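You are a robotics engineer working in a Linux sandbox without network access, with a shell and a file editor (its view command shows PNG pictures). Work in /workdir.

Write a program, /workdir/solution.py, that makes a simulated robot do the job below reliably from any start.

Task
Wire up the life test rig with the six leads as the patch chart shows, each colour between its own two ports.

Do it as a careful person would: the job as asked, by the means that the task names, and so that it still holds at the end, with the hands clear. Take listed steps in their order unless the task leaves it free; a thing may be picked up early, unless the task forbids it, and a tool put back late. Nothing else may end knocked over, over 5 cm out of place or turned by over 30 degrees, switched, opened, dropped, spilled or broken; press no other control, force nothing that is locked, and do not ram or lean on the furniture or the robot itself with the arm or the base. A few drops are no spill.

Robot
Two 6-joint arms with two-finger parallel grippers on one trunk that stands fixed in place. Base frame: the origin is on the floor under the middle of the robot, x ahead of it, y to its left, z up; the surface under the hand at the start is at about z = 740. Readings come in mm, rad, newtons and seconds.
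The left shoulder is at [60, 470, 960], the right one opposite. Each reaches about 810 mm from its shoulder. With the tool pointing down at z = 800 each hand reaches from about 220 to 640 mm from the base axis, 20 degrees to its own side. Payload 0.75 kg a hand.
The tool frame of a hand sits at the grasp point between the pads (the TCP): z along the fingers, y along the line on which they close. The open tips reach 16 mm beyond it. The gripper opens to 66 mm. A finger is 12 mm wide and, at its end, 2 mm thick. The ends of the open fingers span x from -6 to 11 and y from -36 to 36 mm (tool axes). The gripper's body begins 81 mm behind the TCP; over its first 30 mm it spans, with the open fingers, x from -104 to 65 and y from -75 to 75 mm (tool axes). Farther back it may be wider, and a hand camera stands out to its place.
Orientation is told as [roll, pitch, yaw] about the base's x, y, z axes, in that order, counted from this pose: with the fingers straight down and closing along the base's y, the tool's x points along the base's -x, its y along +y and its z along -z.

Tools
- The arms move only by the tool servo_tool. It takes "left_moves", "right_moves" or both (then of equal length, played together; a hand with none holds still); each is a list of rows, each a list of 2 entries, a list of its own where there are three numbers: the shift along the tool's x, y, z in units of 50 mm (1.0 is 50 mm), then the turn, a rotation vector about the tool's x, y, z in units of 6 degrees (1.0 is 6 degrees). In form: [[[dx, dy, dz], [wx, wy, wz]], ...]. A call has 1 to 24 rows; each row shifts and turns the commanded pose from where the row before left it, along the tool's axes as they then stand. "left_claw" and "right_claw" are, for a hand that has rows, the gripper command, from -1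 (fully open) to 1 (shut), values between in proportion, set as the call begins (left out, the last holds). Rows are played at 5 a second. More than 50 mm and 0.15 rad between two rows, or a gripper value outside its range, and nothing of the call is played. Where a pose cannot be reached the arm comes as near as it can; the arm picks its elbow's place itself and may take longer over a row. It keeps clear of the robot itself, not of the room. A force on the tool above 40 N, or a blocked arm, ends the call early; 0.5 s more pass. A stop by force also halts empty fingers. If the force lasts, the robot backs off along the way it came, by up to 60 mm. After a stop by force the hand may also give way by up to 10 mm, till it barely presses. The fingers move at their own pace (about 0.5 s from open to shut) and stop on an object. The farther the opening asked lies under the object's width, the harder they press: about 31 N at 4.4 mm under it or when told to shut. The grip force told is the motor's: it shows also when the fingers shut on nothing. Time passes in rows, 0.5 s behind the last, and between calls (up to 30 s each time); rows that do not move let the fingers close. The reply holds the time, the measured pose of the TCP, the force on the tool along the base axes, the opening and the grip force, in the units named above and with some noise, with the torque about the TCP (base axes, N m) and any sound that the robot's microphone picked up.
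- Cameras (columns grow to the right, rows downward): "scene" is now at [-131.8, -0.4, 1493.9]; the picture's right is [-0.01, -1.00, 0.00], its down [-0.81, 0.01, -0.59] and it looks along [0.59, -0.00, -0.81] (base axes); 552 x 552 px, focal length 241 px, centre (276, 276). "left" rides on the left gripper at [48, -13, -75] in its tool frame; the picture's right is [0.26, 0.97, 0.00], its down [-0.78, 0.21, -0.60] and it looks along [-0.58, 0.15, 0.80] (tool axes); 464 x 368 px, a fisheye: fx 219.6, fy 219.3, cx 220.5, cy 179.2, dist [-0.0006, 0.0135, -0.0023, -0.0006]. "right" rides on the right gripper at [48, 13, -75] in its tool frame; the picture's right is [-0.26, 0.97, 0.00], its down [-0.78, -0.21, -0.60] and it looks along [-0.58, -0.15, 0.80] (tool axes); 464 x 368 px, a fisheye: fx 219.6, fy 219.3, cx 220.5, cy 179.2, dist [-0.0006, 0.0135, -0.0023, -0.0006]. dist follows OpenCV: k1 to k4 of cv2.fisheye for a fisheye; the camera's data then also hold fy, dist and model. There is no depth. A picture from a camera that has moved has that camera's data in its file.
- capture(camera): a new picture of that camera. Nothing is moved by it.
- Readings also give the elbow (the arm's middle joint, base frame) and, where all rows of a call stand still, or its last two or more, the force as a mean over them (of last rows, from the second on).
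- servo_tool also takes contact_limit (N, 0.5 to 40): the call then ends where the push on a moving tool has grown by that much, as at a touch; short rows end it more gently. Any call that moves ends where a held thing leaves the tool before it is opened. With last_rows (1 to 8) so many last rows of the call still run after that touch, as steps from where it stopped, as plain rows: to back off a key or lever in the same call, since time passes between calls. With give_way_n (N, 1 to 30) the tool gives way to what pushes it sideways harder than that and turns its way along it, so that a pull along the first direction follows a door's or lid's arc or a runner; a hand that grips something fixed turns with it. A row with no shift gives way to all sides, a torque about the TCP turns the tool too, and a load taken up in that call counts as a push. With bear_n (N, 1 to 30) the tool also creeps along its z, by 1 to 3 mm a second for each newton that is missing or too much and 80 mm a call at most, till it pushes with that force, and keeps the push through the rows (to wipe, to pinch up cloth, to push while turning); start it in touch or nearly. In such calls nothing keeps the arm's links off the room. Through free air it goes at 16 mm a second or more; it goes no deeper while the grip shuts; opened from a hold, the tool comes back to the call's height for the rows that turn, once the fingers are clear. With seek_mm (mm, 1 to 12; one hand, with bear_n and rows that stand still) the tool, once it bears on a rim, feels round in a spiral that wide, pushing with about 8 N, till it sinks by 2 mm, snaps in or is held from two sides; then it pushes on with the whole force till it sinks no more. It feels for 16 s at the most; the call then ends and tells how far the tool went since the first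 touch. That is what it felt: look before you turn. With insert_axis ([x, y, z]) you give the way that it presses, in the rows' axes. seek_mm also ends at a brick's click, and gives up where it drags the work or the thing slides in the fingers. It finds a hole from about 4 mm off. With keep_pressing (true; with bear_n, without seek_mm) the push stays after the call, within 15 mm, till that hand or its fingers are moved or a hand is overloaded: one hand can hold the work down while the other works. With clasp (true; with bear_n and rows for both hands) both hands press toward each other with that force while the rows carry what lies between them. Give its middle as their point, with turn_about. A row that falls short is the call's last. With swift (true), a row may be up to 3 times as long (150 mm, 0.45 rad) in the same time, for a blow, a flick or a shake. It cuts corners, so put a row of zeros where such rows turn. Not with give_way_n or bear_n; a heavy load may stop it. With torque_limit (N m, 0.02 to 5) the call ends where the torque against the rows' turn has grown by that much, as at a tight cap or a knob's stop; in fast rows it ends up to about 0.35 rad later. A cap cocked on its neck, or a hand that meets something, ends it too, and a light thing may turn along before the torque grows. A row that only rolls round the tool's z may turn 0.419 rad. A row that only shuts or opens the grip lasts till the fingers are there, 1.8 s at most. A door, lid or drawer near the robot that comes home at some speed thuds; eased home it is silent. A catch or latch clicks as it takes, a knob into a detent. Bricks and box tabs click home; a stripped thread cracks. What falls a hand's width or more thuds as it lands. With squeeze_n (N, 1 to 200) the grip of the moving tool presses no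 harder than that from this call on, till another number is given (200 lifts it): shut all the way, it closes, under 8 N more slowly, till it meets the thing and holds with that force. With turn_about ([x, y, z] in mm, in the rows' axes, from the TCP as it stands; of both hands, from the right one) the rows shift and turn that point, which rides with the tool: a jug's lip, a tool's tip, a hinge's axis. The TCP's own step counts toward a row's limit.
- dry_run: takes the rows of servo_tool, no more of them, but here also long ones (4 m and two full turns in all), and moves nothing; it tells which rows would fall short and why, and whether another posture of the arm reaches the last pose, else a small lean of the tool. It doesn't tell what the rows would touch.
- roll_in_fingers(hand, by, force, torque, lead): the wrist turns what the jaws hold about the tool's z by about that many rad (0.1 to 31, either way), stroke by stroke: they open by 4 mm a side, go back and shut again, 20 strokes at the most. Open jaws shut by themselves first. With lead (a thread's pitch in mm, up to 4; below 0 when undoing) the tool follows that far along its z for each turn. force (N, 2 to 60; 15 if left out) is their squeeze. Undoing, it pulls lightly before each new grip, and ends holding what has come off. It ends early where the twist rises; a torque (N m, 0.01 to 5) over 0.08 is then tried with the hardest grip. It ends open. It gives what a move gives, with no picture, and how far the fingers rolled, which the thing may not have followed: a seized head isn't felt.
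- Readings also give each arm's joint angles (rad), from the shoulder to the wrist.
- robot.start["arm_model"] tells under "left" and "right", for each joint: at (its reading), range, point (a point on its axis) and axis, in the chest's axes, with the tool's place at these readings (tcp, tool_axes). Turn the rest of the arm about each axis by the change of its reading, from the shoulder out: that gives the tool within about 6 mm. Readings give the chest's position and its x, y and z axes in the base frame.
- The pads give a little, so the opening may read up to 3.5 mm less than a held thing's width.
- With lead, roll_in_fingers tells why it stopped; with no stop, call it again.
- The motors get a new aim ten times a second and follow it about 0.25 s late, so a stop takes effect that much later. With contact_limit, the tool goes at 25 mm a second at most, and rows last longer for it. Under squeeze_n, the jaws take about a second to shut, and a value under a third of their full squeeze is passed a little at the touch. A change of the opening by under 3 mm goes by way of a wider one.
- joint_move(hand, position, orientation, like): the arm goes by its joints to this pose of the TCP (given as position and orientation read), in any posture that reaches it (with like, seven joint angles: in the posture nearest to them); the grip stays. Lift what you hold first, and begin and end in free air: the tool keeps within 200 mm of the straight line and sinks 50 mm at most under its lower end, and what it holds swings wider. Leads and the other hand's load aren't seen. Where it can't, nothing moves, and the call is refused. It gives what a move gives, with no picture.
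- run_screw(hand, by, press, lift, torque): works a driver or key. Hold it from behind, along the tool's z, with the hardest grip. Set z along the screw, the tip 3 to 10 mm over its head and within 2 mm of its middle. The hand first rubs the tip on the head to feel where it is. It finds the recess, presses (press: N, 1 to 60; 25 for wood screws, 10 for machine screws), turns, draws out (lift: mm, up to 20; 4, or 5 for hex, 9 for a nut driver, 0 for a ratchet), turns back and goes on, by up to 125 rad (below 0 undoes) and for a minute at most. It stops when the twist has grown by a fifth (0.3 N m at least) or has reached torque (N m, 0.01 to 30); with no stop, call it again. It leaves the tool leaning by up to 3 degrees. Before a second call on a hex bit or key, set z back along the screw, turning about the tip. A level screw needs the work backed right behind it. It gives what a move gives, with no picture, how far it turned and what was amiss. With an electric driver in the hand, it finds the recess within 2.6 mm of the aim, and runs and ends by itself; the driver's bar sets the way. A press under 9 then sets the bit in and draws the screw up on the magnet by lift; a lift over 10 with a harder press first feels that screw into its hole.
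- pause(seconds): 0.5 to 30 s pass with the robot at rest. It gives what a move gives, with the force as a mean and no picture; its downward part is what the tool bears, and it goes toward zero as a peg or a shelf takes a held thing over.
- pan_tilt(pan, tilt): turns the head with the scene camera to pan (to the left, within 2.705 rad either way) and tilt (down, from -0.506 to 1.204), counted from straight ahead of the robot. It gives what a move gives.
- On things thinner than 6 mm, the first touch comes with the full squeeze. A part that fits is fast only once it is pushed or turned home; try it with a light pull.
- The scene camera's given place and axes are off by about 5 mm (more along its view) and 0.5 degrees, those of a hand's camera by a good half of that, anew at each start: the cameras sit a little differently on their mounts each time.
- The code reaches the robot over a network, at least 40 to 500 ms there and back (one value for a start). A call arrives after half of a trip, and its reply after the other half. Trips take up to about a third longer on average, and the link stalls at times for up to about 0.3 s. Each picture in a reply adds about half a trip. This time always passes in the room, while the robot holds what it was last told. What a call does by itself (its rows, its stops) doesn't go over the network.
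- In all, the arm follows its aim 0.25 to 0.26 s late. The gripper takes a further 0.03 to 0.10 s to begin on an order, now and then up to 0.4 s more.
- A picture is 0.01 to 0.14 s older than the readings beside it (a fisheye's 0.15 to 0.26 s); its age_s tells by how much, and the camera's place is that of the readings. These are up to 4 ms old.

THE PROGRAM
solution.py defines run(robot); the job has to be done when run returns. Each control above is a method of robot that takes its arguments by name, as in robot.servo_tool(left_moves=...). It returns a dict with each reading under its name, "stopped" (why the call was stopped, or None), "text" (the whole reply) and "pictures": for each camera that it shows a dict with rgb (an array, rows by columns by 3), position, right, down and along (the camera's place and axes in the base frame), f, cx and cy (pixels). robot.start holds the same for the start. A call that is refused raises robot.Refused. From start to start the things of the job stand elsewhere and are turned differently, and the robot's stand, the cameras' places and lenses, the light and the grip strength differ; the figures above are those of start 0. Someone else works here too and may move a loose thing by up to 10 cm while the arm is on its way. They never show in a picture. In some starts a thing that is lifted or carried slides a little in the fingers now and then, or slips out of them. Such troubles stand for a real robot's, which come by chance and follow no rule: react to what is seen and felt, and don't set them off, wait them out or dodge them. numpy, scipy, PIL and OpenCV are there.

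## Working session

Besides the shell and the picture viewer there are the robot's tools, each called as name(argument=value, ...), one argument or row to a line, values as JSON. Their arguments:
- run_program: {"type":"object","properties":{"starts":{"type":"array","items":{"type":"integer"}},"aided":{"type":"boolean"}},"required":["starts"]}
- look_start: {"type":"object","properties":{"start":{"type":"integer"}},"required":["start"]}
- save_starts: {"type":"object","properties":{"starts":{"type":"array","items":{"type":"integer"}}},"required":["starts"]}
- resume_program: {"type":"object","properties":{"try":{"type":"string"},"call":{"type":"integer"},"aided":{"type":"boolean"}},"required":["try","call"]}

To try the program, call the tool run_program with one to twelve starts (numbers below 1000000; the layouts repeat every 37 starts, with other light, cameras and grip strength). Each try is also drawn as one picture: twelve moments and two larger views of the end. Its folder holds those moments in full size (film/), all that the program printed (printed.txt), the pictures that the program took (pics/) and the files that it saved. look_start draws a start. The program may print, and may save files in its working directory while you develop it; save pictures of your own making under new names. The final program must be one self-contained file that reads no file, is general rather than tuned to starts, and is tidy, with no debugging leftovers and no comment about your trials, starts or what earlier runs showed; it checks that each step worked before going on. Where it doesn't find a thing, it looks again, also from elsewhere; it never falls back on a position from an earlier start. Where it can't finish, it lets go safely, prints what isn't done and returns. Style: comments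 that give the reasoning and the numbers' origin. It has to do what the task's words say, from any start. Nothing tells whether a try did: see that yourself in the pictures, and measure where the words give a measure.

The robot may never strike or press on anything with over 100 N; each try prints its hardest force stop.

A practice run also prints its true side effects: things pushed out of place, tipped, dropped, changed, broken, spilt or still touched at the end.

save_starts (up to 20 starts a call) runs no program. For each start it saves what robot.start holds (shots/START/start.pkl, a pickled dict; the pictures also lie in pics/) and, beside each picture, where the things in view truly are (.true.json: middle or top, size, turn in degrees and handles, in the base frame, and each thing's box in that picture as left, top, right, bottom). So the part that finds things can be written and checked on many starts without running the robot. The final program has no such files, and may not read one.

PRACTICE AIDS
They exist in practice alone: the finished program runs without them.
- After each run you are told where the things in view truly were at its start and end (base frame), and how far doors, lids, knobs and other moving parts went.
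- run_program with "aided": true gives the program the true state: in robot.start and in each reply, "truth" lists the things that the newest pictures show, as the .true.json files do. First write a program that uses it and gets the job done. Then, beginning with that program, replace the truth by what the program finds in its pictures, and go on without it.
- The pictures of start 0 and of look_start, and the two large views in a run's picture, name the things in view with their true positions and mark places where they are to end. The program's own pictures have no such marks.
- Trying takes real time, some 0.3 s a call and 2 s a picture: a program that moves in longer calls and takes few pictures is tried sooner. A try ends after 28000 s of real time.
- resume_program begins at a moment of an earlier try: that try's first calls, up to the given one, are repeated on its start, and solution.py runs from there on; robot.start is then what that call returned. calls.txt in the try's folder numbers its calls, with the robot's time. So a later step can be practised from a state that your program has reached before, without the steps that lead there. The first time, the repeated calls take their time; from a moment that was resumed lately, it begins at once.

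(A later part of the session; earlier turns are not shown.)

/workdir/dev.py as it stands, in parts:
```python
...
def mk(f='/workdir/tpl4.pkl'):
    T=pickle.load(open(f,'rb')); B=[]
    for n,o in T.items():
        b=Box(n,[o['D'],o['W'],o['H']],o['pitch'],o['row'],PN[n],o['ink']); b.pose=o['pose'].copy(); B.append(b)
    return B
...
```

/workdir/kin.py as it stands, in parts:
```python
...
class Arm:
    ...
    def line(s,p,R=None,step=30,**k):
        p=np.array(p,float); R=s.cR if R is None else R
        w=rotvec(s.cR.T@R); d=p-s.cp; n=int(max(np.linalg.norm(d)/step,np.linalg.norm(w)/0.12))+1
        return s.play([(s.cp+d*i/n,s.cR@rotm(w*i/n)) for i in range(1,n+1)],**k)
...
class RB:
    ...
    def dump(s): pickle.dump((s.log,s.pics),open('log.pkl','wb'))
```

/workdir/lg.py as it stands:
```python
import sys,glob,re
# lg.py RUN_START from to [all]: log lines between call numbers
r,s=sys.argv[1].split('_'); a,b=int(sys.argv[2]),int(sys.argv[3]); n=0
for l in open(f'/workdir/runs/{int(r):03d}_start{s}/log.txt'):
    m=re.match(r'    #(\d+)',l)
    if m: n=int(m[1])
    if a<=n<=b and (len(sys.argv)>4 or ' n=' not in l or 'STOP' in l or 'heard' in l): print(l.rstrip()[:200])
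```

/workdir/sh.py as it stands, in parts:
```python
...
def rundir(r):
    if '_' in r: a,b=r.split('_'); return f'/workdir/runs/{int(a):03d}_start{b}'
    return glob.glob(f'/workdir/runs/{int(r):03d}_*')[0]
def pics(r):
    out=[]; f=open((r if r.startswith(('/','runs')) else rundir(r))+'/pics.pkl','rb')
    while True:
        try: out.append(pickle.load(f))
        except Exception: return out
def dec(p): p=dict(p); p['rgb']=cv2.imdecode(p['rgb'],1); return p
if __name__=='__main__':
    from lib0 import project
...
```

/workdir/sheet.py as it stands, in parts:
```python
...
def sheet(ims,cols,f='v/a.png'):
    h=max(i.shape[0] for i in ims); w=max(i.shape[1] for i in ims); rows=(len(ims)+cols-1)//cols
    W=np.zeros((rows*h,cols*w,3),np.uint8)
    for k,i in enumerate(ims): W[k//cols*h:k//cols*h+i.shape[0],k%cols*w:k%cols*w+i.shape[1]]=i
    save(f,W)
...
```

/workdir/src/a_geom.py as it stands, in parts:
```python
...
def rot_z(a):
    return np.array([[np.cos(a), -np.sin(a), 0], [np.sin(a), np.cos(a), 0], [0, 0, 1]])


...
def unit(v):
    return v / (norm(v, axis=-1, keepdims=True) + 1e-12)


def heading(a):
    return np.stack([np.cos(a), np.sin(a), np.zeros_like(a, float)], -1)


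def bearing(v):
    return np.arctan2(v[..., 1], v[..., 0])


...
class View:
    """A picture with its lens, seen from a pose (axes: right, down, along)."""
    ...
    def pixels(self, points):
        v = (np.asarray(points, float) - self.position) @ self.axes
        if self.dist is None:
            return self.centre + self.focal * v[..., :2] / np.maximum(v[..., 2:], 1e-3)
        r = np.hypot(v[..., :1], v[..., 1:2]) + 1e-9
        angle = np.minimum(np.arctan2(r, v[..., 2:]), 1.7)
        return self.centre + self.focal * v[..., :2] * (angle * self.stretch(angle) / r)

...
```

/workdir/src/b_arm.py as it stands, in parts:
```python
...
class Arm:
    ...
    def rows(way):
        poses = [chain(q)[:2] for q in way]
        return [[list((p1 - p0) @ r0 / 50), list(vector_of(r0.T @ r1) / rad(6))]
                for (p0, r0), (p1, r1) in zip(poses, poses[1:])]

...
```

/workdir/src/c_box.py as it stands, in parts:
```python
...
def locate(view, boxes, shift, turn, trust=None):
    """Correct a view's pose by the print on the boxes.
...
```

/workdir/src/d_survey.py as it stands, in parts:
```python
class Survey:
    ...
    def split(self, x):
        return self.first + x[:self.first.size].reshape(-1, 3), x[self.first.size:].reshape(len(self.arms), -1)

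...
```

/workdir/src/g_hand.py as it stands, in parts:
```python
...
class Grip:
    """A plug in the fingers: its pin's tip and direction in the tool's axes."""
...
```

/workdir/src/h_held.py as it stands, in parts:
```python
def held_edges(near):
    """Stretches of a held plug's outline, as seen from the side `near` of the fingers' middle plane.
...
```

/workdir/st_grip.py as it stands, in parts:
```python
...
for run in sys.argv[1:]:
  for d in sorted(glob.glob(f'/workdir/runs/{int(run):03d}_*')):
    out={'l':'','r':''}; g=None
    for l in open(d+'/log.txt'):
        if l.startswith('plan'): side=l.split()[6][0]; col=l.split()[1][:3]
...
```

View /workdir/v/a.png

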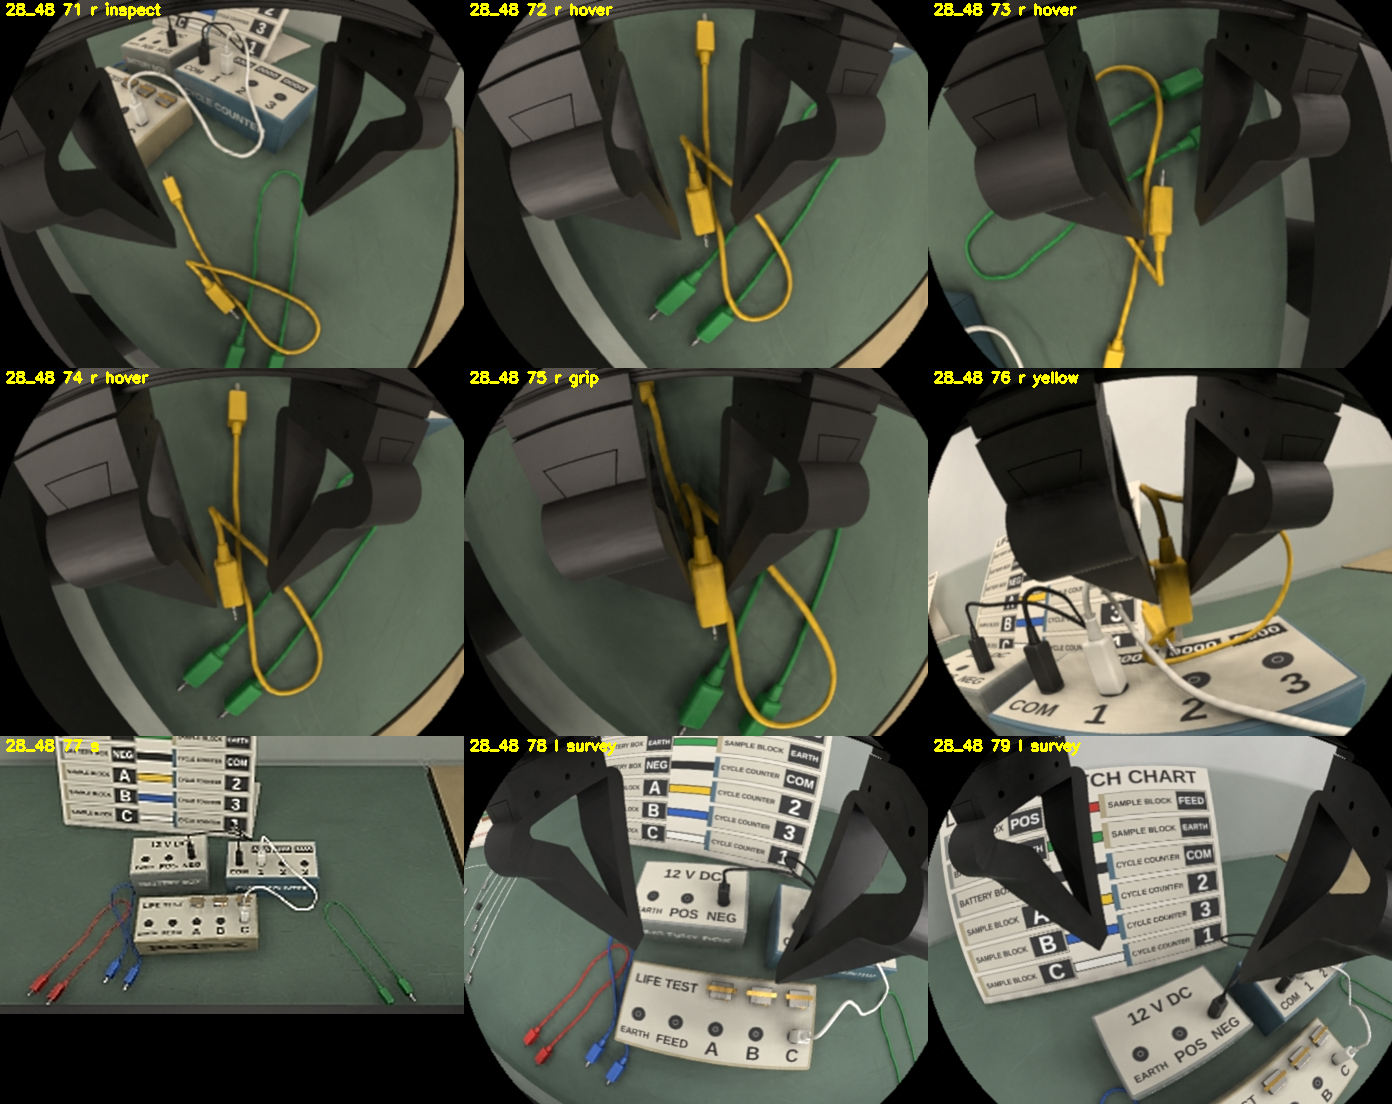

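```bash
cd /workdir && python lg.py 28_48 517 545 all; python lg.py 28_48 575 580 all;  python lg.py 28_48 606 634; cat zz.py | head -30
```

```text
    #517 pic 67 scene
scene yellow [[(279 498) -2.45 0.90] [(257 529) -2.44 0.89]]
    #518 [848.1] l n=5 (311 506 884) F (2.00 1.00 6.0) op 65.70
    #519 [849.0] l n=1 (311 506 884) F (2.00 1.00 5.0) op 65.70
    #520 pic 68 left inspect
inspect left (279 498 746) [[(277 493) -2.45 0.98] [(253 523) -2.46 0.97] [(332 583) 0.54 0.46]]
staging 273.51
plan yellow lead in counter 2 left (277 493) -2.45 0.65 [(294 -170) -1.57 right]
    #521 [853.3] l n=7 (293 493 797) F (-8.0 -3.0 3.0) op 26.90
    #522 [854.2] l n=1 (293 493 797) F (-7.0 -4.0 3.0) op 26.90
    #523 pic 69 left hover
hover [[(1.30 0.22) -0.01 0.98]]
    #524 [856.1] l n=2 (293 492 778) F (2.00 1.00 4.0) op 26.90
    #525 [857.0] l n=1 (290 492 765) F (-7.0 -2.00 5.0) op 26.90
    #526 [858.3] l n=3 (293 493 755) F (-7.0 -2.00 5.0) op 26.90
    #527 [859.2] l n=1 (293 493 755) F (0.00 -0.00 3.0) op 26.90
touch (-0.56 0.07 -3.4)
    #528 [860.4] l n=1 (293 493 755) F (0.00 -0.00 0.00) op 11.90
    #529 [861.3] l n=1 (293 493 755) F (0.00 1.00 -0.00) op 11.90
    #530 pic 70 left grip
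grip (26.9 -0.00 29.3) (26.4 1.35 28.9) (0.80 -0.00 0.61) 5.58
landing 221.94
    #531 [866.0] l n=17 (291 491 1205) F (1.00 1.00 -5.0) op 11.80
    #532 [869.9] l n=16 (294 16.6 1196) F (-8.0 15.0 -15.0) op 11.80
    #533 [875.5] l n=24 (291 -165 862) F (1.00 -4.0 4.0) op 11.90
    #534 [876.6] l n=2 (291 -162 800) F (2.00 -3.0 4.0) op 11.90
    #535 [877.9] l n=2 (297 -162 784) F (-9.0 16.0 5.0) op 11.90
    #536 [878.8] l n=1 (294 -164 774) F (-8.0 16.0 5.0) op 11.90
    #537 [880.3] l n=4 (291 -171 770) F (-11.0 19.0 12.0) op 11.90
    #538 [881.2] l n=1 (286 -173 770) F (9.0 -18.0 -1.00) op 11.90
touch (8.6 -10.2 4.5)
    #539 [882.3] l n=1 (287 -172 770) F (2.00 -6.0 -1.00) op 26.90
    #540 [883.8] l n=4 (293 -162 802) F (8.0 -19.0 -7.0) op 26.90
== yellow
    #541 [889.6] l n=24 (286 365 1019) F (9.0 -3.0 2.00) op 26.90
    #542 [891.5] l n=5 (288 493 1033) F (-6.0 -1.00 -7.0) op 26.90
    #543 [894.8] r n=13 (324 -156 880) F (2.00 3.0 4.0) op 65.70
    #544 [895.8] r n=1 (324 -156 879) F (2.00 3.0 5.0) op 65.70
    #545 pic 71 right inspect
inspect right (294 -170 746) [[(282 -165) -1.79 0.68] [(294 -134) 2.10 0.62] [(273 -242) -1.73 0.62] [(325 -232) -1.40 0.54] [(320 -194) -1.22 0.49]]
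plan yellow lead in counter 2 right (282 -165) -1.79 0.65 None
    #575 [962.1] r n=2 (424 -255 766) F (-12.0 -4.0 5.0) op 12.00
    #576 [963.0] r n=1 (426 -252 769) F (-8.0 -1.00 -1.00) op 12.00
touch (-0.34 -15.7 17.6)
    #577 [964.2] r n=1 (427 -251 769) F (-4.0 -0.00 -2.00) op 26.70
    #578 [965.5] r n=3 (422 -259 802) F (13.0 4.0 -6.0) op 26.70
== yellow
    #579 [969.5] r n=16 (283 -509 1012) F (10.0 -1.00 5.0) op 26.70
    #580 pic 77 scene
    #606 pic 85 right survey
survey 18
boxes [(373 113 0.05) (516 178 0.07) (500 -25.4 -0.00)] shift (-17.8 -3.8) [(-0.01 0.01 0.00 0.07 0.01 -0.01 -0.97 -1.48 0.62 1.02 -0.01 0.83 -0.01 -0.00 -0.00) (-0.00 0.00 -0.01 0.02 0.03 0.02 2.06 1
    #608 pic 86 scene
scene yellow [[(331 -448) 2.32 0.88]]
    #611 pic 87 right inspect
inspect right (331 -448 746) [[(344 -442) 2.75 0.93] [(347 -499) 2.79 0.57] [(380 -509) -0.35 0.54] [(335 -506) 1.39 0.52]]
plan yellow lead in counter 2 right (344 -442) 2.75 0.65 None
    #614 pic 88 right hover
hover [[(1.80 -0.95) 0.22 0.95]]
touch (-3.8 -2.07 6.6)
TROUBLE the fingers closed to 0.0 mm, not on a plug
== yellow
    #623 pic 89 scene
scene yellow [[(328 -424) -0.02 0.60]]
    #626 pic 90 right inspect
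inspect right (328 -424 746) [[(390 -508) -1.21 0.54] [(375 -434) 1.56 0.46]]
TROUBLE no plug to be had
== yellow
    #628 pic 91 scene
scene yellow []
TROUBLE no plug to be had
== yellow
    #629 pic 92 scene
scene yellow [[(334 -421) 3.03 0.48]]
    #632 pic 93 right inspect
inspect right (334 -421 746) [[(400 -490) -1.21 0.56] [(386 -439) 1.73 0.53]]
TROUBLE no plug to be had
== blue
    #634 pic 94 scene
scene blue [[(281 260) 2.86 0.88] [(268 225) 2.89 0.87] [(362 250) 0.20 0.57]]
import sys
from sh import *
from dev import *
# zoom on the held plug: zz.py SCALE COLS run idx...
sc=float(sys.argv[1]); cols=int(sys.argv[2]); ims=[]
for a in sys.argv[3:]:
    if '_' in a: P=pics(a); r=a; continue
    for i in (range(*map(int,a.split(':'))) if ':' in a else [int(a)]):
        p=dec(P[i])
        if not p['extra']: continue
        v=View(p,*p['view']); col,tcp,ax,tip,al=p['extra']; tcp,ax=p['pose']
        c=v.pixels(tcp+ax@(tip-18*al)).astype(int)
        im=p['rgb'][max(c[1]-62,0):c[1]+62,c[0]-45:c[0]+45][::-1,::-1]
        im=cv2.resize(im,None,fx=sc,fy=sc,interpolation=cv2.INTER_CUBIC)
        cv2.putText(im,f"{r} {i} {p['tag']}",(3,12),0,0.45,(255,255,0),1); ims.append(im)
sheet(ims,cols)
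```

```bash
cd /workdir && for a in "28_37 270 333" "28_38 62 127" "28_38 211 274" "28_39 371 434" "28_40 319 384" "28_42 369 437" "28_44 80 148" "28_47 526 590"; do echo "-- $a"; python lg.py $a | grep -E "^(PECK|sight|grip|touch|insert|hover)| pic .* (black|white|yellow|blue|red|green)" | awk '/pic/{printf "[%s] ",$3; next}{print}' | cut -c1-130; done
```

```text
-- 28_37 270 333
hover [[(-3.3 0.36) -0.02 0.95]]
touch (-0.67 2.34 -3.4)
grip (27.3 0.00 29.3) (27.5 0.40 29.4) (0.80 0.00 0.60) 4.97
insert (0.20 0.69 1.58 1.52 0.61 -1.87)
[45] sight goal (-2.10 -0.92 -1.61) tip (25.5 -0.59 27.9) 3.90 off (-4.5 -11.0 13.7)
[46] PECK 0 False 1.44 seen (-0.10 1.83 -1.16) (-0.50 0.00 0.00) standing 10.90
[47] PECK 1 False 1.52 seen (-0.67 0.87 -0.98) (-1.50 0.00 0.00) standing 10.64
[48] PECK 2 False 1.55 seen (2.32 0.60 -1.22) (-1.75 0.00 0.00) standing 12.55
[49] PECK 3 False 1.41 seen (1.25 1.26 -1.09) (-1.00 0.50 0.00) standing 12.41
[50] PECK 4 False 1.50 seen (1.20 1.57 -1.23) (-1.00 0.50 0.00) standing 12.49
[51] PECK 5 False 1.48 seen (1.40 2.26 -1.30) (-1.00 0.75 0.00) standing 13.40
-- 28_38 62 127
hover [[(2.91 -1.48) 0.02 0.88]]
touch (-2.15 -0.97 -2.01)
grip (28.8 -0.00 30.0) (27.5 -1.49 29.0) (0.80 0.00 0.59) 2.83
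insert (-0.91 0.71 1.56 1.33 0.78 -1.92)
[16] sight goal (0.32 0.52 0.74) tip (26.1 0.09 28.0) 4.38 off (2.56 -4.0 16.7)
[17] PECK 0 False 2.47 seen (-0.51 -0.40 -2.55) (-0.50 -0.00 0.00) standing 11.07
[18] PECK 1 False 1.38 seen (5.1 0.98 -1.65) (-3.00 -0.00 0.00) standing 14.98
[19] PECK 2 False 1.39 seen (4.2 1.96 -1.64) (-2.75 -0.00 0.00) standing 14.59
[20] PECK 3 False 1.34 seen (4.7 1.12 -1.63) (-2.75 -0.00 0.00) standing 15.28
[21] PECK 4 False 1.35 seen (2.17 0.35 -1.43) (-2.50 -0.00 0.00) standing 13.36
[22] PECK 5 False 1.21 seen (4.9 0.62 -1.50) (-3.5 0.50 0.00) standing 14.85
-- 28_38 211 274
hover [[(4.0 -0.90) 0.00 0.86]]
touch (-1.31 -2.70 -0.46)
grip (27.7 -0.00 29.6) (25.9 -1.66 28.2) (0.80 -0.00 0.60) 2.94
insert (-1.05 0.89 1.18 1.13 0.95 -1.74)
[35] sight goal (0.85 1.32 -0.12) tip (24.7 0.46 27.3) 4.61 off (-0.55 -2.96 11.3)
[36] PECK 0 False 0.65 seen (0.24 0.93 -0.84) (-0.50 -0.00 0.00) standing 12.94
[37] PECK 1 False 0.51 seen (2.02 1.05 -0.60) (-1.50 0.25 0.00) standing 13.88
[38] PECK 2 False 0.61 seen (2.77 -0.05 -0.72) (-0.50 0.50 0.00) standing 14.56
[39] PECK 3 False 0.53 seen (2.25 1.24 -0.79) (-0.25 0.50 0.00) standing 14.36
[40] PECK 4 False 0.41 seen (2.30 0.96 -0.61) (-0.25 0.50 0.00) standing 14.52
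[41] PECK 5 False 0.62 seen (1.63 2.16 -0.96) (-0.25 0.50 0.00) standing 13.58
-- 28_39 371 434
hover [[(5.9 3.2) 0.03 0.88]]
touch (0.34 1.45 0.67)
grip (26.3 0.00 28.7) (25.0 0.16 27.7) (0.80 -0.00 0.60) 5.34
insert (1.30 0.93 1.17 -1.07 1.00 1.79)
[56] sight goal (2.31 -0.91 -0.43) tip (24.4 0.28 27.3) 4.56 off (0.30 2.78 12.2)
[57] PECK 0 False 0.52 seen (0.58 -0.67 -0.64) (-0.50 0.00 0.00) standing 13.39
[58] PECK 1 False 0.88 seen (0.26 -0.21 -0.97) (0.25 -0.25 0.00) standing 13.32
[59] PECK 2 False 0.58 seen (2.32 -0.72 -0.68) (-2.25 -0.25 0.00) standing 13.96
[60] PECK 3 False 0.52 seen (-0.43 -0.68 -0.74) (0.50 -0.50 0.00) standing 13.04
[61] PECK 4 False 0.78 seen (2.22 0.09 -1.03) (-1.50 -1.00 0.00) standing 13.84
[62] PECK 5 False 0.99 seen (0.56 0.58 -1.05) (0.00 -1.00 0.00) standing 13.27
-- 28_40 319 384
hover [[(-0.21 -3.3) -0.04 0.89]]
touch (-1.66 1.71 -2.71)
grip (28.1 0.00 30.0) (28.1 -1.96 30.0) (0.80 -0.00 0.60) 4.18
insert (0.83 0.80 1.36 -1.23 0.54 1.72)
[52] sight goal (-0.14 0.63 -0.18) tip (27.3 0.17 29.4) 3.92 off (9.0 -3.7 17.6)
[53] PECK 0 False 2.31 seen (1.00 0.28 -2.21) (-0.50 0.00 0.00) standing 11.14
[54] PECK 1 False 1.92 seen (2.49 0.10 -1.95) (-3.0 0.00 0.00) standing 11.89
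[55] PECK 2 False 2.15 seen (3.5 -1.02 -2.15) (-4.0 0.00 0.00) standing 12.18
[56] PECK 3 False 2.00 seen (4.5 0.74 -2.06) (-4.2 -0.50 0.00) standing 12.24
[57] PECK 4 False 2.39 seen (1.64 -1.13 -2.48) (-1.75 0.25 0.00) standing 11.62
[58] PECK 5 False 2.16 seen (2.17 1.59 -2.43) (-2.75 -1.00 0.00) standing 11.86
-- 28_42 369 437
hover [[(0.87 -1.45) -0.01 0.96]]
touch (-1.39 0.59 0.57)
grip (27.7 0.00 29.8) (27.7 -1.68 29.8) (0.80 -0.00 0.60) 4.97
insert (0.86 0.77 1.43 -1.32 0.73 1.82)
[56] sight goal (0.37 1.01 0.47) tip (26.8 -1.00 29.1) 5.17 off (5.9 5.0 17.2)
[57] PECK 0 False 1.52 seen (-1.76 -0.15 -1.67) (-0.50 -0.00 0.00) standing 10.49
[58] PECK 1 False 1.65 seen (2.12 -0.17 -1.78) (-2.00 -0.00 0.00) standing 13.48
[59] PECK 2 False 1.89 seen (2.93 -0.42 -2.47) (-3.5 -0.00 0.00) standing 13.63
[60] PECK 3 False 1.56 seen (-0.70 -1.27 -1.90) (-0.75 0.00 0.00) standing 12.54
[61] PECK 4 False 1.44 seen (-0.35 -0.98 -1.72) (-1.00 -0.25 0.00) standing 12.49
[62] PECK 5 False 1.75 seen (2.01 0.03 -2.14) (-4.3 -0.25 0.00) standing 10.94
-- 28_44 80 148
hover [[(1.02 -0.84) 0.02 0.94]]
touch (1.04 0.47 -0.95)
grip (26.0 0.00 28.4) (24.7 1.28 27.4) (0.80 0.00 0.60) 2.88
insert (-1.08 0.84 1.29 1.14 0.99 -1.85)
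[17] sight goal (-0.33 0.77 0.45) tip (24.1 1.68 26.9) 5.73 off (-4.4 -7.6 10.2)
[18] PECK 0 False 0.93 seen (0.13 1.52 -1.21) (-0.50 -0.00 0.00) standing 12.82
[19] PECK 1 False 1.13 seen (2.38 1.78 -1.51) (-1.50 0.00 0.00) standing 13.65
[20] PECK 2 False 1.09 seen (1.97 2.33 -1.45) (-1.50 0.25 0.00) standing 13.61
[21] PECK 3 False 1.15 seen (2.82 1.26 -1.38) (-1.75 0.25 0.00) standing 13.81
[22] PECK 4 False 1.36 seen (2.75 1.59 -1.66) (-1.50 0.25 0.00) standing 13.93
[23] PECK 5 False 1.18 seen (3.5 2.17 -1.60) (-1.50 0.25 0.00) standing 14.12
-- 28_47 526 590
hover [[(2.73 1.57) -0.01 0.91]]
touch (-2.75 2.43 -0.35)
grip (29.8 0.00 30.9) (27.5 0.49 29.2) (0.80 0.00 0.60) 3.41
insert (0.91 0.70 1.57 -1.36 0.65 1.89)
[75] sight goal (-0.12 0.52 0.28) tip (27.3 -0.38 29.0) 4.84 off (3.3 5.7 12.6)
[76] PECK 0 False 0.76 seen (-1.10 0.22 -0.90) (-0.50 0.00 0.00) standing 10.77
[77] PECK 1 False 0.76 seen (0.55 -0.11 -0.91) (-1.25 0.00 0.00) standing 12.40
[78] PECK 2 False 0.64 seen (0.53 -0.48 -0.99) (-2.25 0.00 0.00) standing 11.15
[79] PECK 3 False 0.83 seen (1.79 -0.25 -1.00) (-2.50 0.00 0.00) standing 11.69
[80] PECK 4 False 0.95 seen (1.57 -0.66 -1.15) (-3.00 -0.25 0.00) standing 11.62
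[81] PECK 5 False 0.78 seen (3.2 0.80 -0.75) (-3.00 -0.50 0.00) standing 12.98
```

```bash
cd /workdir && python lg.py 28_37 284 333 | grep -v pic | cut -c1-110 | head -64; python lg.py 28_44 95 130 | grep -v pic | cut -c1-110 | head -40
```

```text
  marks 8 2
sight goal (-2.10 -0.92 -1.61) tip (25.5 -0.59 27.9) 3.90 off (-4.5 -11.0 13.7)
  miss (-7.5 -8.4) 13.72
  miss (1.65 2.88) 11.67
  miss (0.01 0.13) 11.26
  entry (0.20 1.53 -0.82)
  push 6.00 (0.09 1.38 -1.06)
  push 9.00 (0.53 1.36 -1.44)
  marks 6 2
PECK 0 False 1.44 seen (-0.10 1.83 -1.16) (-0.50 0.00 0.00) standing 10.90
  miss (-0.78 1.30) -1.46
  miss (-0.74 -0.94) 0.47
  miss (1.06 1.27) 6.60
  miss (-0.82 -0.79) 5.76
  entry (-0.36 1.31 -0.93)
  push 6.00 (-0.37 0.97 -1.47)
  push 9.00 (-0.28 0.67 -1.52)
  marks 7 2
PECK 1 False 1.52 seen (-0.67 0.87 -0.98) (-1.50 0.00 0.00) standing 10.64
  miss (-1.86 0.75) -1.58
  miss (-1.46 0.18) -0.33
  miss (0.36 -0.54) 4.87
  entry (1.87 0.38 -1.05)
  push 6.00 (2.30 0.21 -1.28)
  push 9.00 (2.63 -0.02 -1.55)
  marks 5 2
PECK 2 False 1.55 seen (2.32 0.60 -1.22) (-1.75 0.00 0.00) standing 12.55
  miss (2.06 0.30) -1.64
  miss (-1.35 -2.87) 2.58
  miss (0.83 1.67) 4.97
  miss (0.30 0.86) 4.83
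  entry (1.25 1.27 -1.01)
  push 6.00 (1.31 1.16 -1.36)
  push 9.00 (1.37 1.12 -1.41)
  marks 7 2
PECK 3 False 1.41 seen (1.25 1.26 -1.09) (-1.00 0.50 0.00) standing 12.41
  miss (0.83 1.58) -1.43
  miss (-0.22 -0.68) 1.25
  miss (-0.09 -0.17) 1.85
  miss (1.21 1.38) 4.04
  miss (0.02 0.69) 6.55
  entry (1.22 1.33 -1.04)
  push 6.00 (1.29 1.22 -1.29)
  push 9.00 (1.40 1.20 -1.50)
  marks 6 2
PECK 4 False 1.50 seen (1.20 1.57 -1.23) (-1.00 0.50 0.00) standing 12.49
  miss (0.93 1.86) -1.69
  miss (-0.55 -1.03) 4.46
  miss (-0.07 0.31) 4.60
  entry (0.93 2.37 -0.82)
  push 6.00 (1.15 2.35 -1.23)
  push 9.00 (1.61 2.04 -1.48)
  marks 6 2
PECK 5 False 1.48 seen (1.40 2.26 -1.30) (-1.00 0.75 0.00) standing 13.40
TROUBLE the plug does not go in
staging 21.83
lay (480 -371) 1.83
landing 157.09
  marks 8 2
sight goal (-0.33 0.77 0.45) tip (24.1 1.68 26.9) 5.73 off (-4.4 -7.6 10.2)
  miss (-5.8 -5.2) 10.25
  miss (-1.17 -0.70) 7.56
  miss (0.51 1.29) 6.86
  miss (1.19 -1.20) 10.85
  miss (-0.76 -0.64) 8.48
  entry (-0.08 1.33 -0.75)
  push 6.00 (0.02 1.39 -0.85)
  push 9.00 (0.19 1.45 -0.93)
  marks 7 2
PECK 0 False 0.93 seen (0.13 1.52 -1.21) (-0.50 -0.00 0.00) standing 12.82
  miss (-1.23 0.94) -0.93
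  miss (-4.0 -0.81) 6.08
  miss (2.00 0.54) 8.49
  miss (0.96 0.74) 7.39
  miss (0.38 0.05) 8.58
  entry (2.16 1.94 -0.83)
  push 6.00 (2.33 1.83 -0.97)
  push 9.00 (2.52 1.83 -1.13)
  marks 7 2
PECK 1 False 1.13 seen (2.38 1.78 -1.51) (-1.50 0.00 0.00) standing 13.65
  miss (1.11 1.62) -1.13
  miss (-3.6 -2.51) 3.46
  miss (2.00 1.94) 10.07
  miss (0.85 1.03) 9.70
  miss (0.46 1.03) 9.99
  entry (1.85 2.21 -0.84)
  push 6.00 (1.88 2.35 -0.93)
  push 9.00 (1.98 2.33 -1.09)
  marks 7 2
PECK 2 False 1.09 seen (1.97 2.33 -1.45) (-1.50 0.25 0.00) standing 13.61
  miss (0.31 2.13) -1.09
  miss (-1.74 -1.88) 15.01
  miss (2.66 -1.31) 16.75
  miss (-0.96 1.18) 11.54
  miss (0.47 0.18) 13.54
  entry (2.50 1.39 -0.96)
  push 6.00 (2.67 1.37 -1.20)
  push 9.00 (2.91 1.22 -1.15)
```

```bash
cd /workdir && python zz.py 2.5 6 28_37 45 46 48 28_38 16 17 21 28_39 56 57 58 28_40 52 53 54 28_42 56 57 58 28_47 75 76 78
```

```text
(no output)
```

View /workdir/v/a.png

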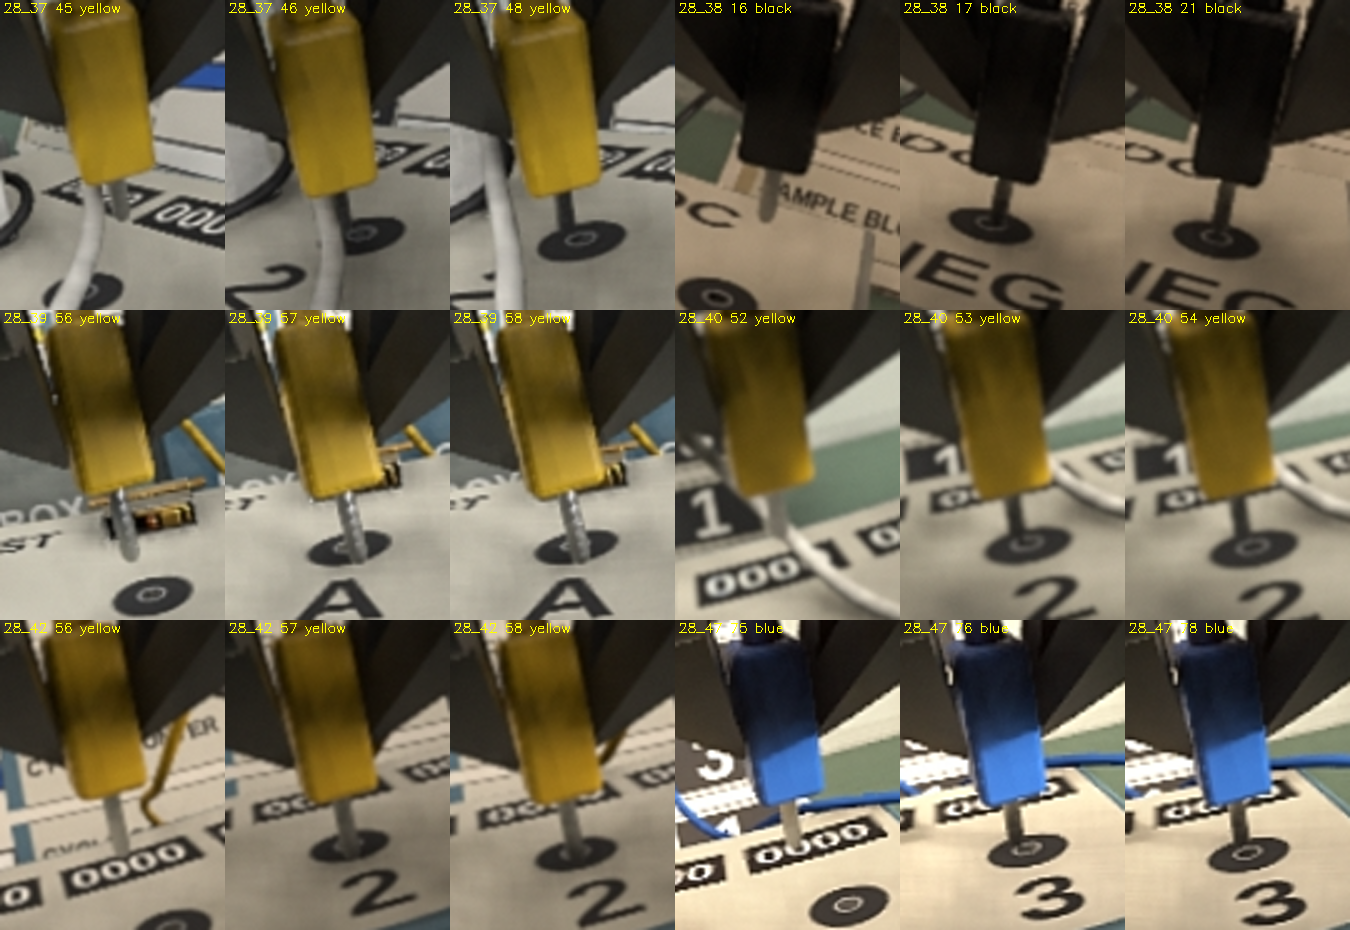

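```bash
cd /workdir && cat > pk.py <<'E'
import sys,re
from sh import *
from dev import *
def pecks(r):
    """all contact pictures of a run: dicts with picture, outcome"""
    P=pics(r); out=[]; k=None; first=None
    for l in open(rundir(r)+'/log.txt'):
        m=re.match(r'    #(\d+) pic (\d+)',l)
        if m: k=int(m[2])
        if l.startswith('sight goal'): first=k
        if l.startswith('PECK'):
            w=l.replace('(',' ').replace(')',' ').split()
            out.append(dict(run=r,k=k,first=first,p=P[k],p0=P[first],n=int(w[1]),ok=w[2]=='True',depth=float(w[3]),seen=np.array(w[5:8],float),guess=np.array(w[8:11],float)))
    return out
B=mk()
def setup(p):
    p=dec(p); v=View(p,*p['view'])
    for b,x in zip(B,p['boxes']): b.pose=x
    w=p['job'].split(); box=[b for b in B if b.name==w[3]][0]
    loc=None
    for boxes,shift,turn in((B,2,.015),([box],3,.03),(B,4,.04)):
        loc=locate(v,boxes,shift,turn,box)
        if loc and sum(m[0] is box for m in loc[1])>=2: break
    return p,v,box,w[4],loc
def zoom(p,c,S=6,h=34,w=24):
    x0,y0=int(c[0])-w,int(c[1])-h//2
    im=cv2.resize(p['rgb'][y0:y0+2*h-14,x0:x0+2*w],None,fx=S,fy=S,interpolation=cv2.INTER_CUBIC)
    return im,lambda q:tuple((((np.asarray(q)-[x0,y0]+.5)*S-.5)*16).round().astype(int))
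if __name__=='__main__':
    ims=[]
    for a in sys.argv[1:]:
        if '_' in a: P=pics(a); r=a; continue
        for i in (range(*map(int,a.split(':'))) if ':' in a else [int(a)]):
            p,v,box,port,loc=setup(P[i]); col,_,_,tip,al=p['extra']; tcp,ax=p['pose']
            im,f=zoom(p,v.pixels(tcp+ax@tip),4.6)
            g=Grip(tip,al); frame=np.array([g.along,[0,1,0],unit(np.cross([0,1,0],g.along))])
            pts,_=held_edges(np.sign(((v.position-tcp)@ax-g.tip)[1]))
            for e in pts:
                q=v.pixels(tcp+(g.tip+e@frame)@ax.T); cv2.line(im,f(q[0]),f(q[-1]),(255,0,0),1,cv2.LINE_AA,4)
            if loc:
                for R in(2.2,7):
                    q=loc[0].pixels(box.port(port)+R*heading(np.arange(12)*np.pi/6))
                    for x in q: cv2.circle(im,f(x),16,(0,255,0),-1,cv2.LINE_AA,4)
            im=im[::-1,::-1].copy(); cv2.putText(im,f"{r} {i}",(3,12),0,0.45,(255,255,0),1); ims.append(im)
    sheet(ims,6)
E
python pk.py 28_37 45 46 48 28_38 16 17 21 28_39 56 57 58 28_40 52 53 54 28_42 56 57 58 28_47 75 76 78 28_44 17 18 19 28_38 35 36 38
```

```text
(no output)
```

View /workdir/v/a.png

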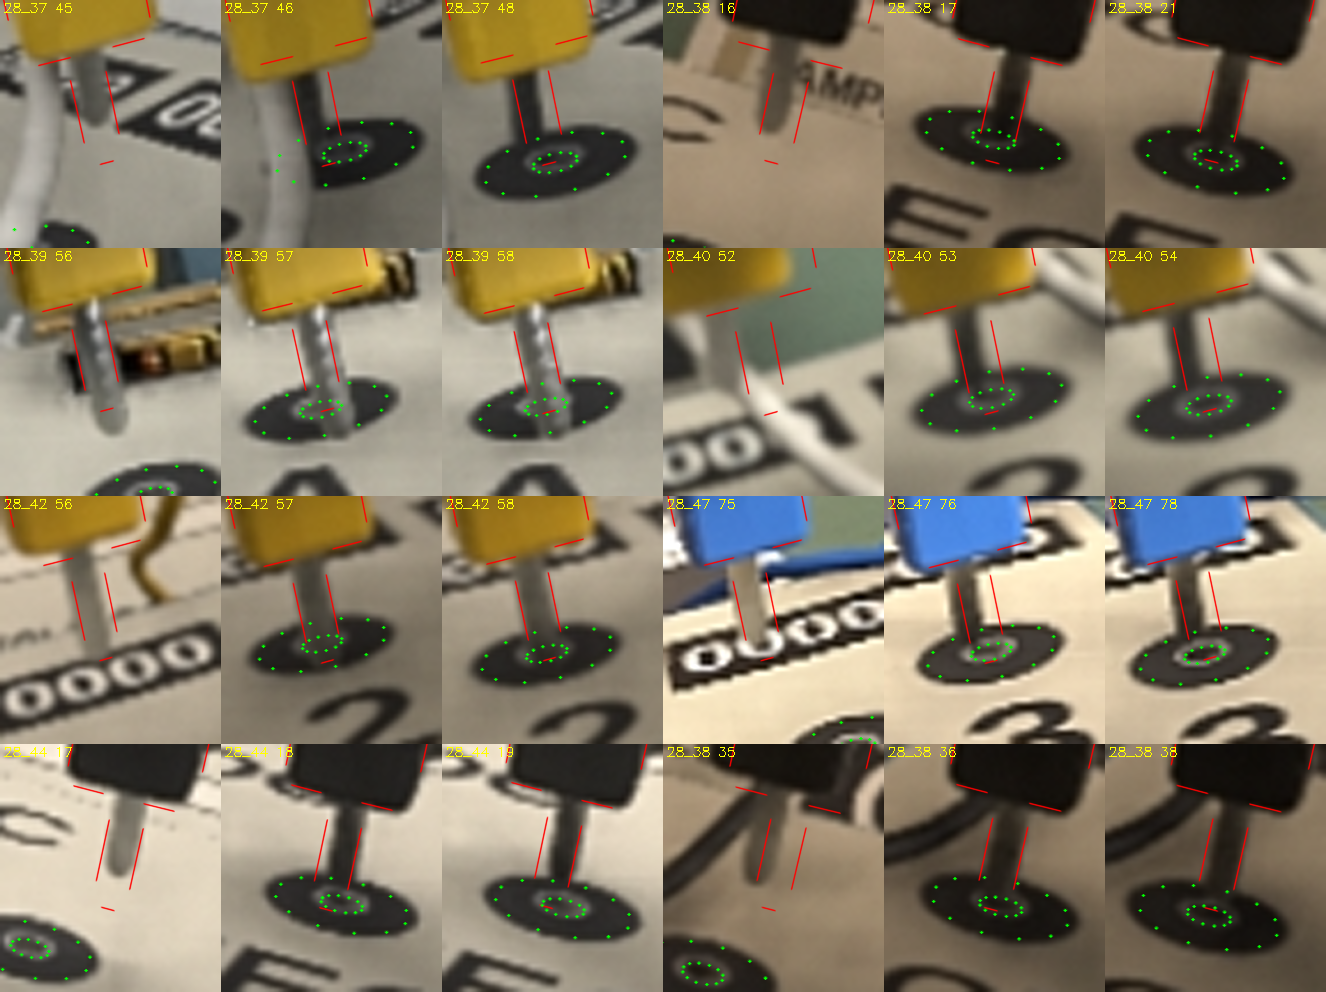

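```bash
cd /workdir && cat > pk2.py <<'E'
from pk import *
ims=[]
for r in sys.argv[1:]:
    P=pics(r)
    for q in pecks(r):
        if q['n']: continue
        k=q['first']
        if P[k-1]['tag']!='grip': continue
        p0=dec(P[k-1]); v=View(p0,*p0['view']); tcp,ax=p0['pose']; c=v.pixels(tcp+ax@q['p']['extra'][3])
        x0,y0=int(c[0])-18,int(c[1])-12
        two=[]
        for p in(p0,dec(P[k])):
            im=cv2.resize(p['rgb'][y0:y0+84,x0:x0+36+(8 if p['cam']=='right' else 0)][:,:36],None,fx=2.6,fy=2.6,interpolation=cv2.INTER_CUBIC)
            cv2.circle(im,(int((c[0]-x0+.5)*2.6),int((c[1]-y0+.5)*2.6)),1,(255,0,0),-1)
            two.append(im[::-1,::-1])
        im=np.hstack(two+[np.zeros((len(two[0]),6,3),np.uint8)]); cv2.putText(im,f"{r[3:]} {k} {'ok' if q['ok'] else 'X'}",(3,12),0,0.45,(0,255,255),1); ims.append(im)
sheet(ims[:35],7)
E
python pk2.py 28_38 28_44 28_47
```

```text
(no output)
```

View /workdir/v/a.png

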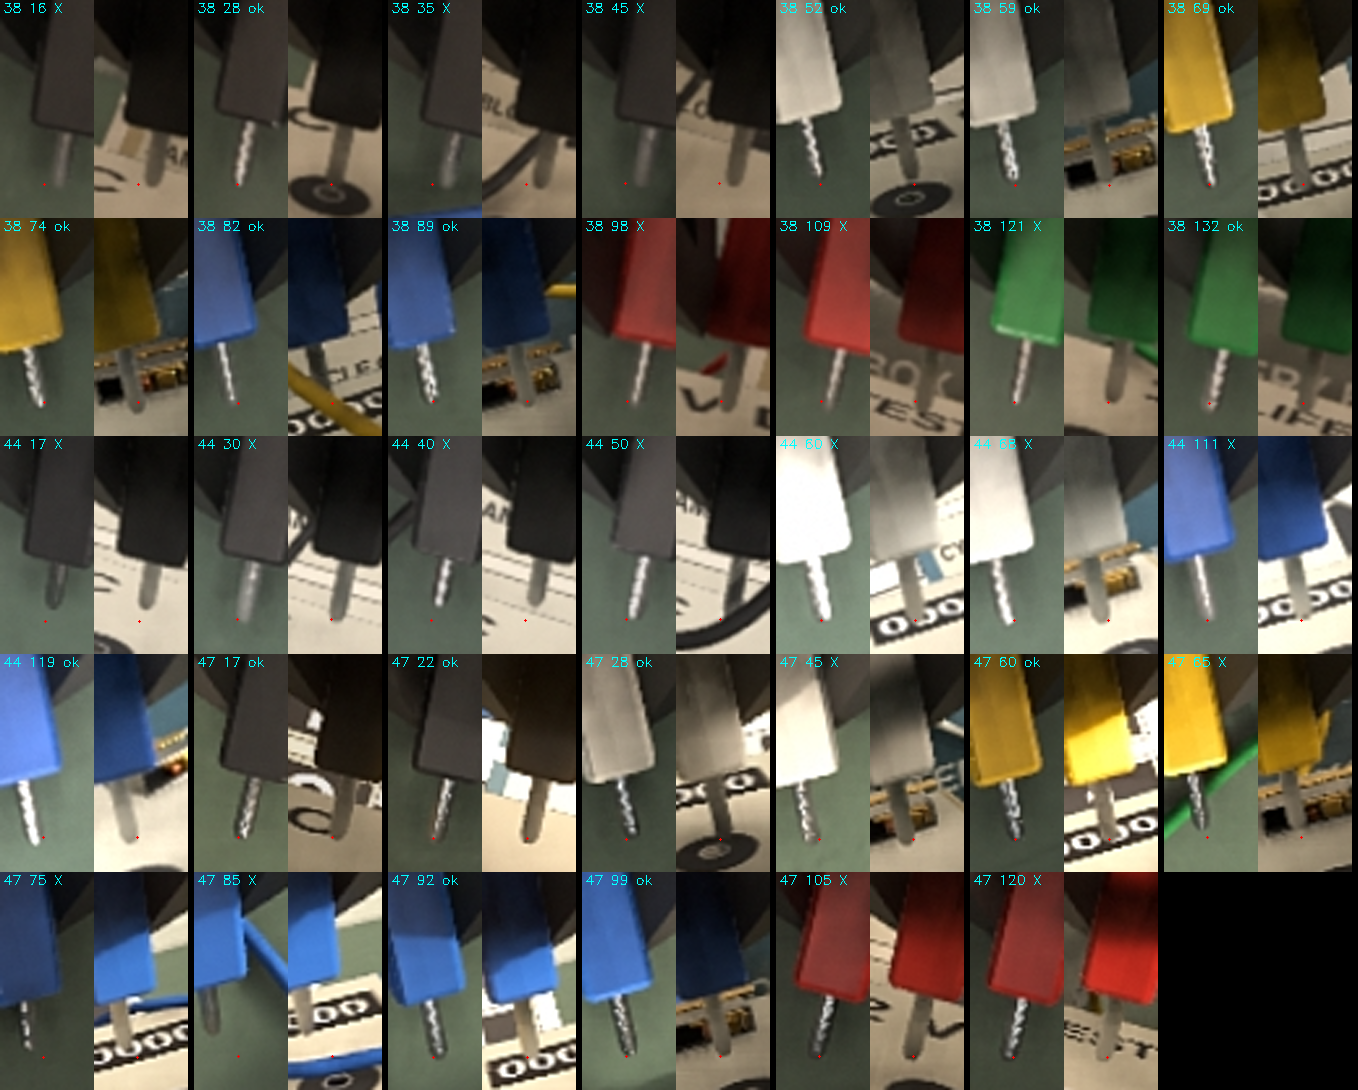

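```bash
cd /workdir && cat > st_drift.py <<'E'
from pk import *
run=sys.argv[1]; ALL=[]
for d in sorted(glob.glob(f'runs/{int(run):03d}_*')):
    r=run+'_'+d.split('start')[1]; Q=pecks(r); i=0; rows={'left':[],'right':[]}
    for l in open(d+'/log.txt'):
        w=l.replace('(',' ').replace(')',' ').split()
        if l.startswith('  miss'): miss=np.array(w[1:4],float)
        if l.startswith('  entry'): entry=np.array(w[1:4],float); m0=miss
        if l.startswith('PECK'):
            q=Q[i]; i+=1; p=q['p']; tcp,ax=p['pose']; yaw=bearing(ax[:,2]); tip=tcp+ax@p['extra'][3]
            ray=bearing(tip-p['view'][0]); sh=np.array([60,470*(1 if p['cam']=='left' else -1),960]); b=bearing(tip-sh)
            target=-rot_z(ray)@q['guess']; dr=rot_z(yaw)@np.r_[entry[:2]-m0[:2],0]-target
            dr=dr@rot_z(b); rows[p['cam']].append((-dr[0],dr[1],entry[2],m0[2],q['ok'],norm((tip-sh)[:2]),*(np.r_[m0[:2],0]@rot_z(b-yaw))[:2]))
    for s,R in rows.items():
        R=np.array(R); 
        if len(R):
            ALL+=list(R); k=R[:,2]>-2.5
            print(r,s[0],len(R),'inward,turn',R[k,:2].mean(0),'sd',R[k,:2].std(0),'| miss',R[:,6:].mean(0),R[:,6:].std(0))
A=np.array(ALL); k=A[:,2]>-2.5
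print(A[k,:2].mean(0),A[k,:2].std(0)); 
for a,b in((0,5),(5,7),(7,10),(10,13),(13,30)):
    s=k&(A[:,3]>=a)&(A[:,3]<b); print('h',a,b,s.sum(),A[s,:2].mean(0),A[s,:2].std(0))
for a,b in((0,520),(520,570),(570,620),(620,670),(670,900)):
    s=k&(A[:,5]>=a)&(A[:,5]<b); print('r',a,b,s.sum(),A[s,:2].mean(0),A[s,:2].std(0))
E
python st_drift.py 28
```

```text
28_37 r 15 inward,turn [0.93 1.11] sd [0.75 0.65] | miss [0.05 0.13] [0.6  0.57]
28_38 l 26 inward,turn [0.48 1.36] sd [0.43 0.56] | miss [0.17 0.06] [0.56 0.52]
28_38 r 6 inward,turn [ 0.93 -0.1 ] sd [0.78 0.55] | miss [ 0.14 -0.31] [0.52 0.31]
28_39 l 7 inward,turn [0.63 1.33] sd [0.49 0.74] | miss [ 0.01 -0.07] [0.54 0.57]
28_39 r 19 inward,turn [ 0.93 -0.11] sd [0.4  0.57] | miss [-0.02 -0.38] [0.53 0.53]
28_40 l 2 inward,turn [0.36 0.64] sd [0.05 0.06] | miss [-0.52 -0.35] [0.49 0.41]
28_40 r 22 inward,turn [0.65 0.17] sd [0.59 0.58] | miss [0.19 0.03] [0.57 0.58]
28_41 l 14 inward,turn [0.79 0.96] sd [0.64 0.61] | miss [-0.59  0.01] [0.92 0.72]
28_41 r 16 inward,turn [1.33 0.32] sd [0.38 0.55] | miss [ 0.12 -0.06] [0.63 0.37]
28_42 l 4 inward,turn [0.38 0.95] sd [0.24 0.25] | miss [-0.24  0.42] [0.54 0.1 ]
28_42 r 26 inward,turn [1.25 0.14] sd [0.58 0.72] | miss [ 0.14 -0.02] [0.54 0.51]
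28_43 l 6 inward,turn [0.99 0.59] sd [0.28 0.29] | miss [0.13 0.02] [0.43 0.5 ]
28_43 r 16 inward,turn [0.78 0.08] sd [0.49 0.39] | miss [0.16 0.02] [0.44 0.48]
28_44 l 22 inward,turn [0.68 1.2 ] sd [0.76 0.76] | miss [0.08 0.14] [0.55 0.56]
28_44 r 8 inward,turn [1.39 0.01] sd [0.46 0.2 ] | miss [0.22 0.31] [0.54 0.57]
28_45 l 12 inward,turn [0.69 1.17] sd [0.45 0.52] | miss [ 0.09 -0.4 ] [0.58 0.39]
28_45 r 5 inward,turn [0.89 0.38] sd [0.45 0.37] | miss [-0.03  0.07] [0.34 0.14]
28_46 l 13 inward,turn [0.79 0.89] sd [0.58 1.  ] | miss [0.01 0.19] [0.67 0.66]
28_46 r 14 inward,turn [ 0.98 -0.01] sd [0.43 0.32] | miss [0.14 0.  ] [0.44 0.64]
28_47 l 7 inward,turn [0.93 1.02] sd [0.51 0.71] | miss [-0.15  0.29] [0.54 0.37]
28_47 r 20 inward,turn [1.1  0.21] sd [0.52 0.7 ] | miss [0.25 0.  ] [0.52 0.52]
28_48 l 10 inward,turn [0.92 0.74] sd [0.35 0.33] | miss [0.04 0.01] [0.31 0.36]
28_48 r 6 inward,turn [0.94 0.35] sd [0.33 0.71] | miss [0.1  0.07] [0.58 0.42]
[0.87 0.6 ] [0.6  0.81]
h 0 5 22 [0.88 0.39] [0.59 0.81]
h 5 7 36 [1.   0.43] [0.5  0.73]
h 7 10 88 [0.97 0.55] [0.47 0.77]
h 10 13 76 [0.83 0.72] [0.63 0.88]
h 13 30 35 [0.55 0.75] [0.78 0.79]
r 0 520 30 [1.04 0.85] [0.52 0.94]
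r 520 570 44 [0.78 0.65] [0.63 0.74]
r 570 620 119 [0.95 0.63] [0.61 0.81]
r 620 670 52 [0.71 0.39] [0.58 0.79]
r 670 900 12 [0.67 0.38] [0.3  0.57]
```

```bash
cd /workdir && cat > mkins.py <<'E'
from pk import *
# dataset of insertions: grip picture, first sight, pecks with seen goal
D=[]
for run in sys.argv[1:]:
  for d in sorted(glob.glob(f'runs/{int(run):03d}_*')):
    r=run+'_'+d.split('start')[1]; P=pics(r); Q=pecks(r); i=0; cur=None
    for l in open(d+'/log.txt'):
        m=re.match(r'    #(\d+) pic (\d+)',l)
        if m: k=int(m[2])
        w=l.replace('(',' ').replace(')',' ').split()
        if l.startswith('touch'): touch=np.array(w[1:4],float)
        if l.startswith('grip '): cur=dict(run=r,k=k,grip=P[k],touch=touch,sight=None,pecks=[],fit0=np.array(w[4:7],float),swept=False)
        if 'swept' in l: cur['swept']=True
        if l.startswith('sight goal') and cur['sight'] is None: cur['sight']=P[k]; cur['fit1']=np.array(w[6:9],float); cur['goal']=np.array(w[2:5],float); D.append(cur)
        if l.startswith('  entry'): entry=np.array(w[1:4],float)
        if l.startswith('PECK'):
            q=Q[i]; i+=1
            if cur['swept']: continue
            p,v,box,port,loc=setup(q['p'])
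            q['goal']=None if not loc else v.position+v.axes@loc[0].axes.T@(box.port(port)-loc[0].position)
            q['entry']=entry; q['port']=box.port(port); del q['p0']; cur['pecks'].append(q)
pickle.dump(D,open('ins.pkl','wb')); print(len(D),sum(len(x['pecks']) for x in D))
E
python mkins.py 27 28
```

```text
150 308
```

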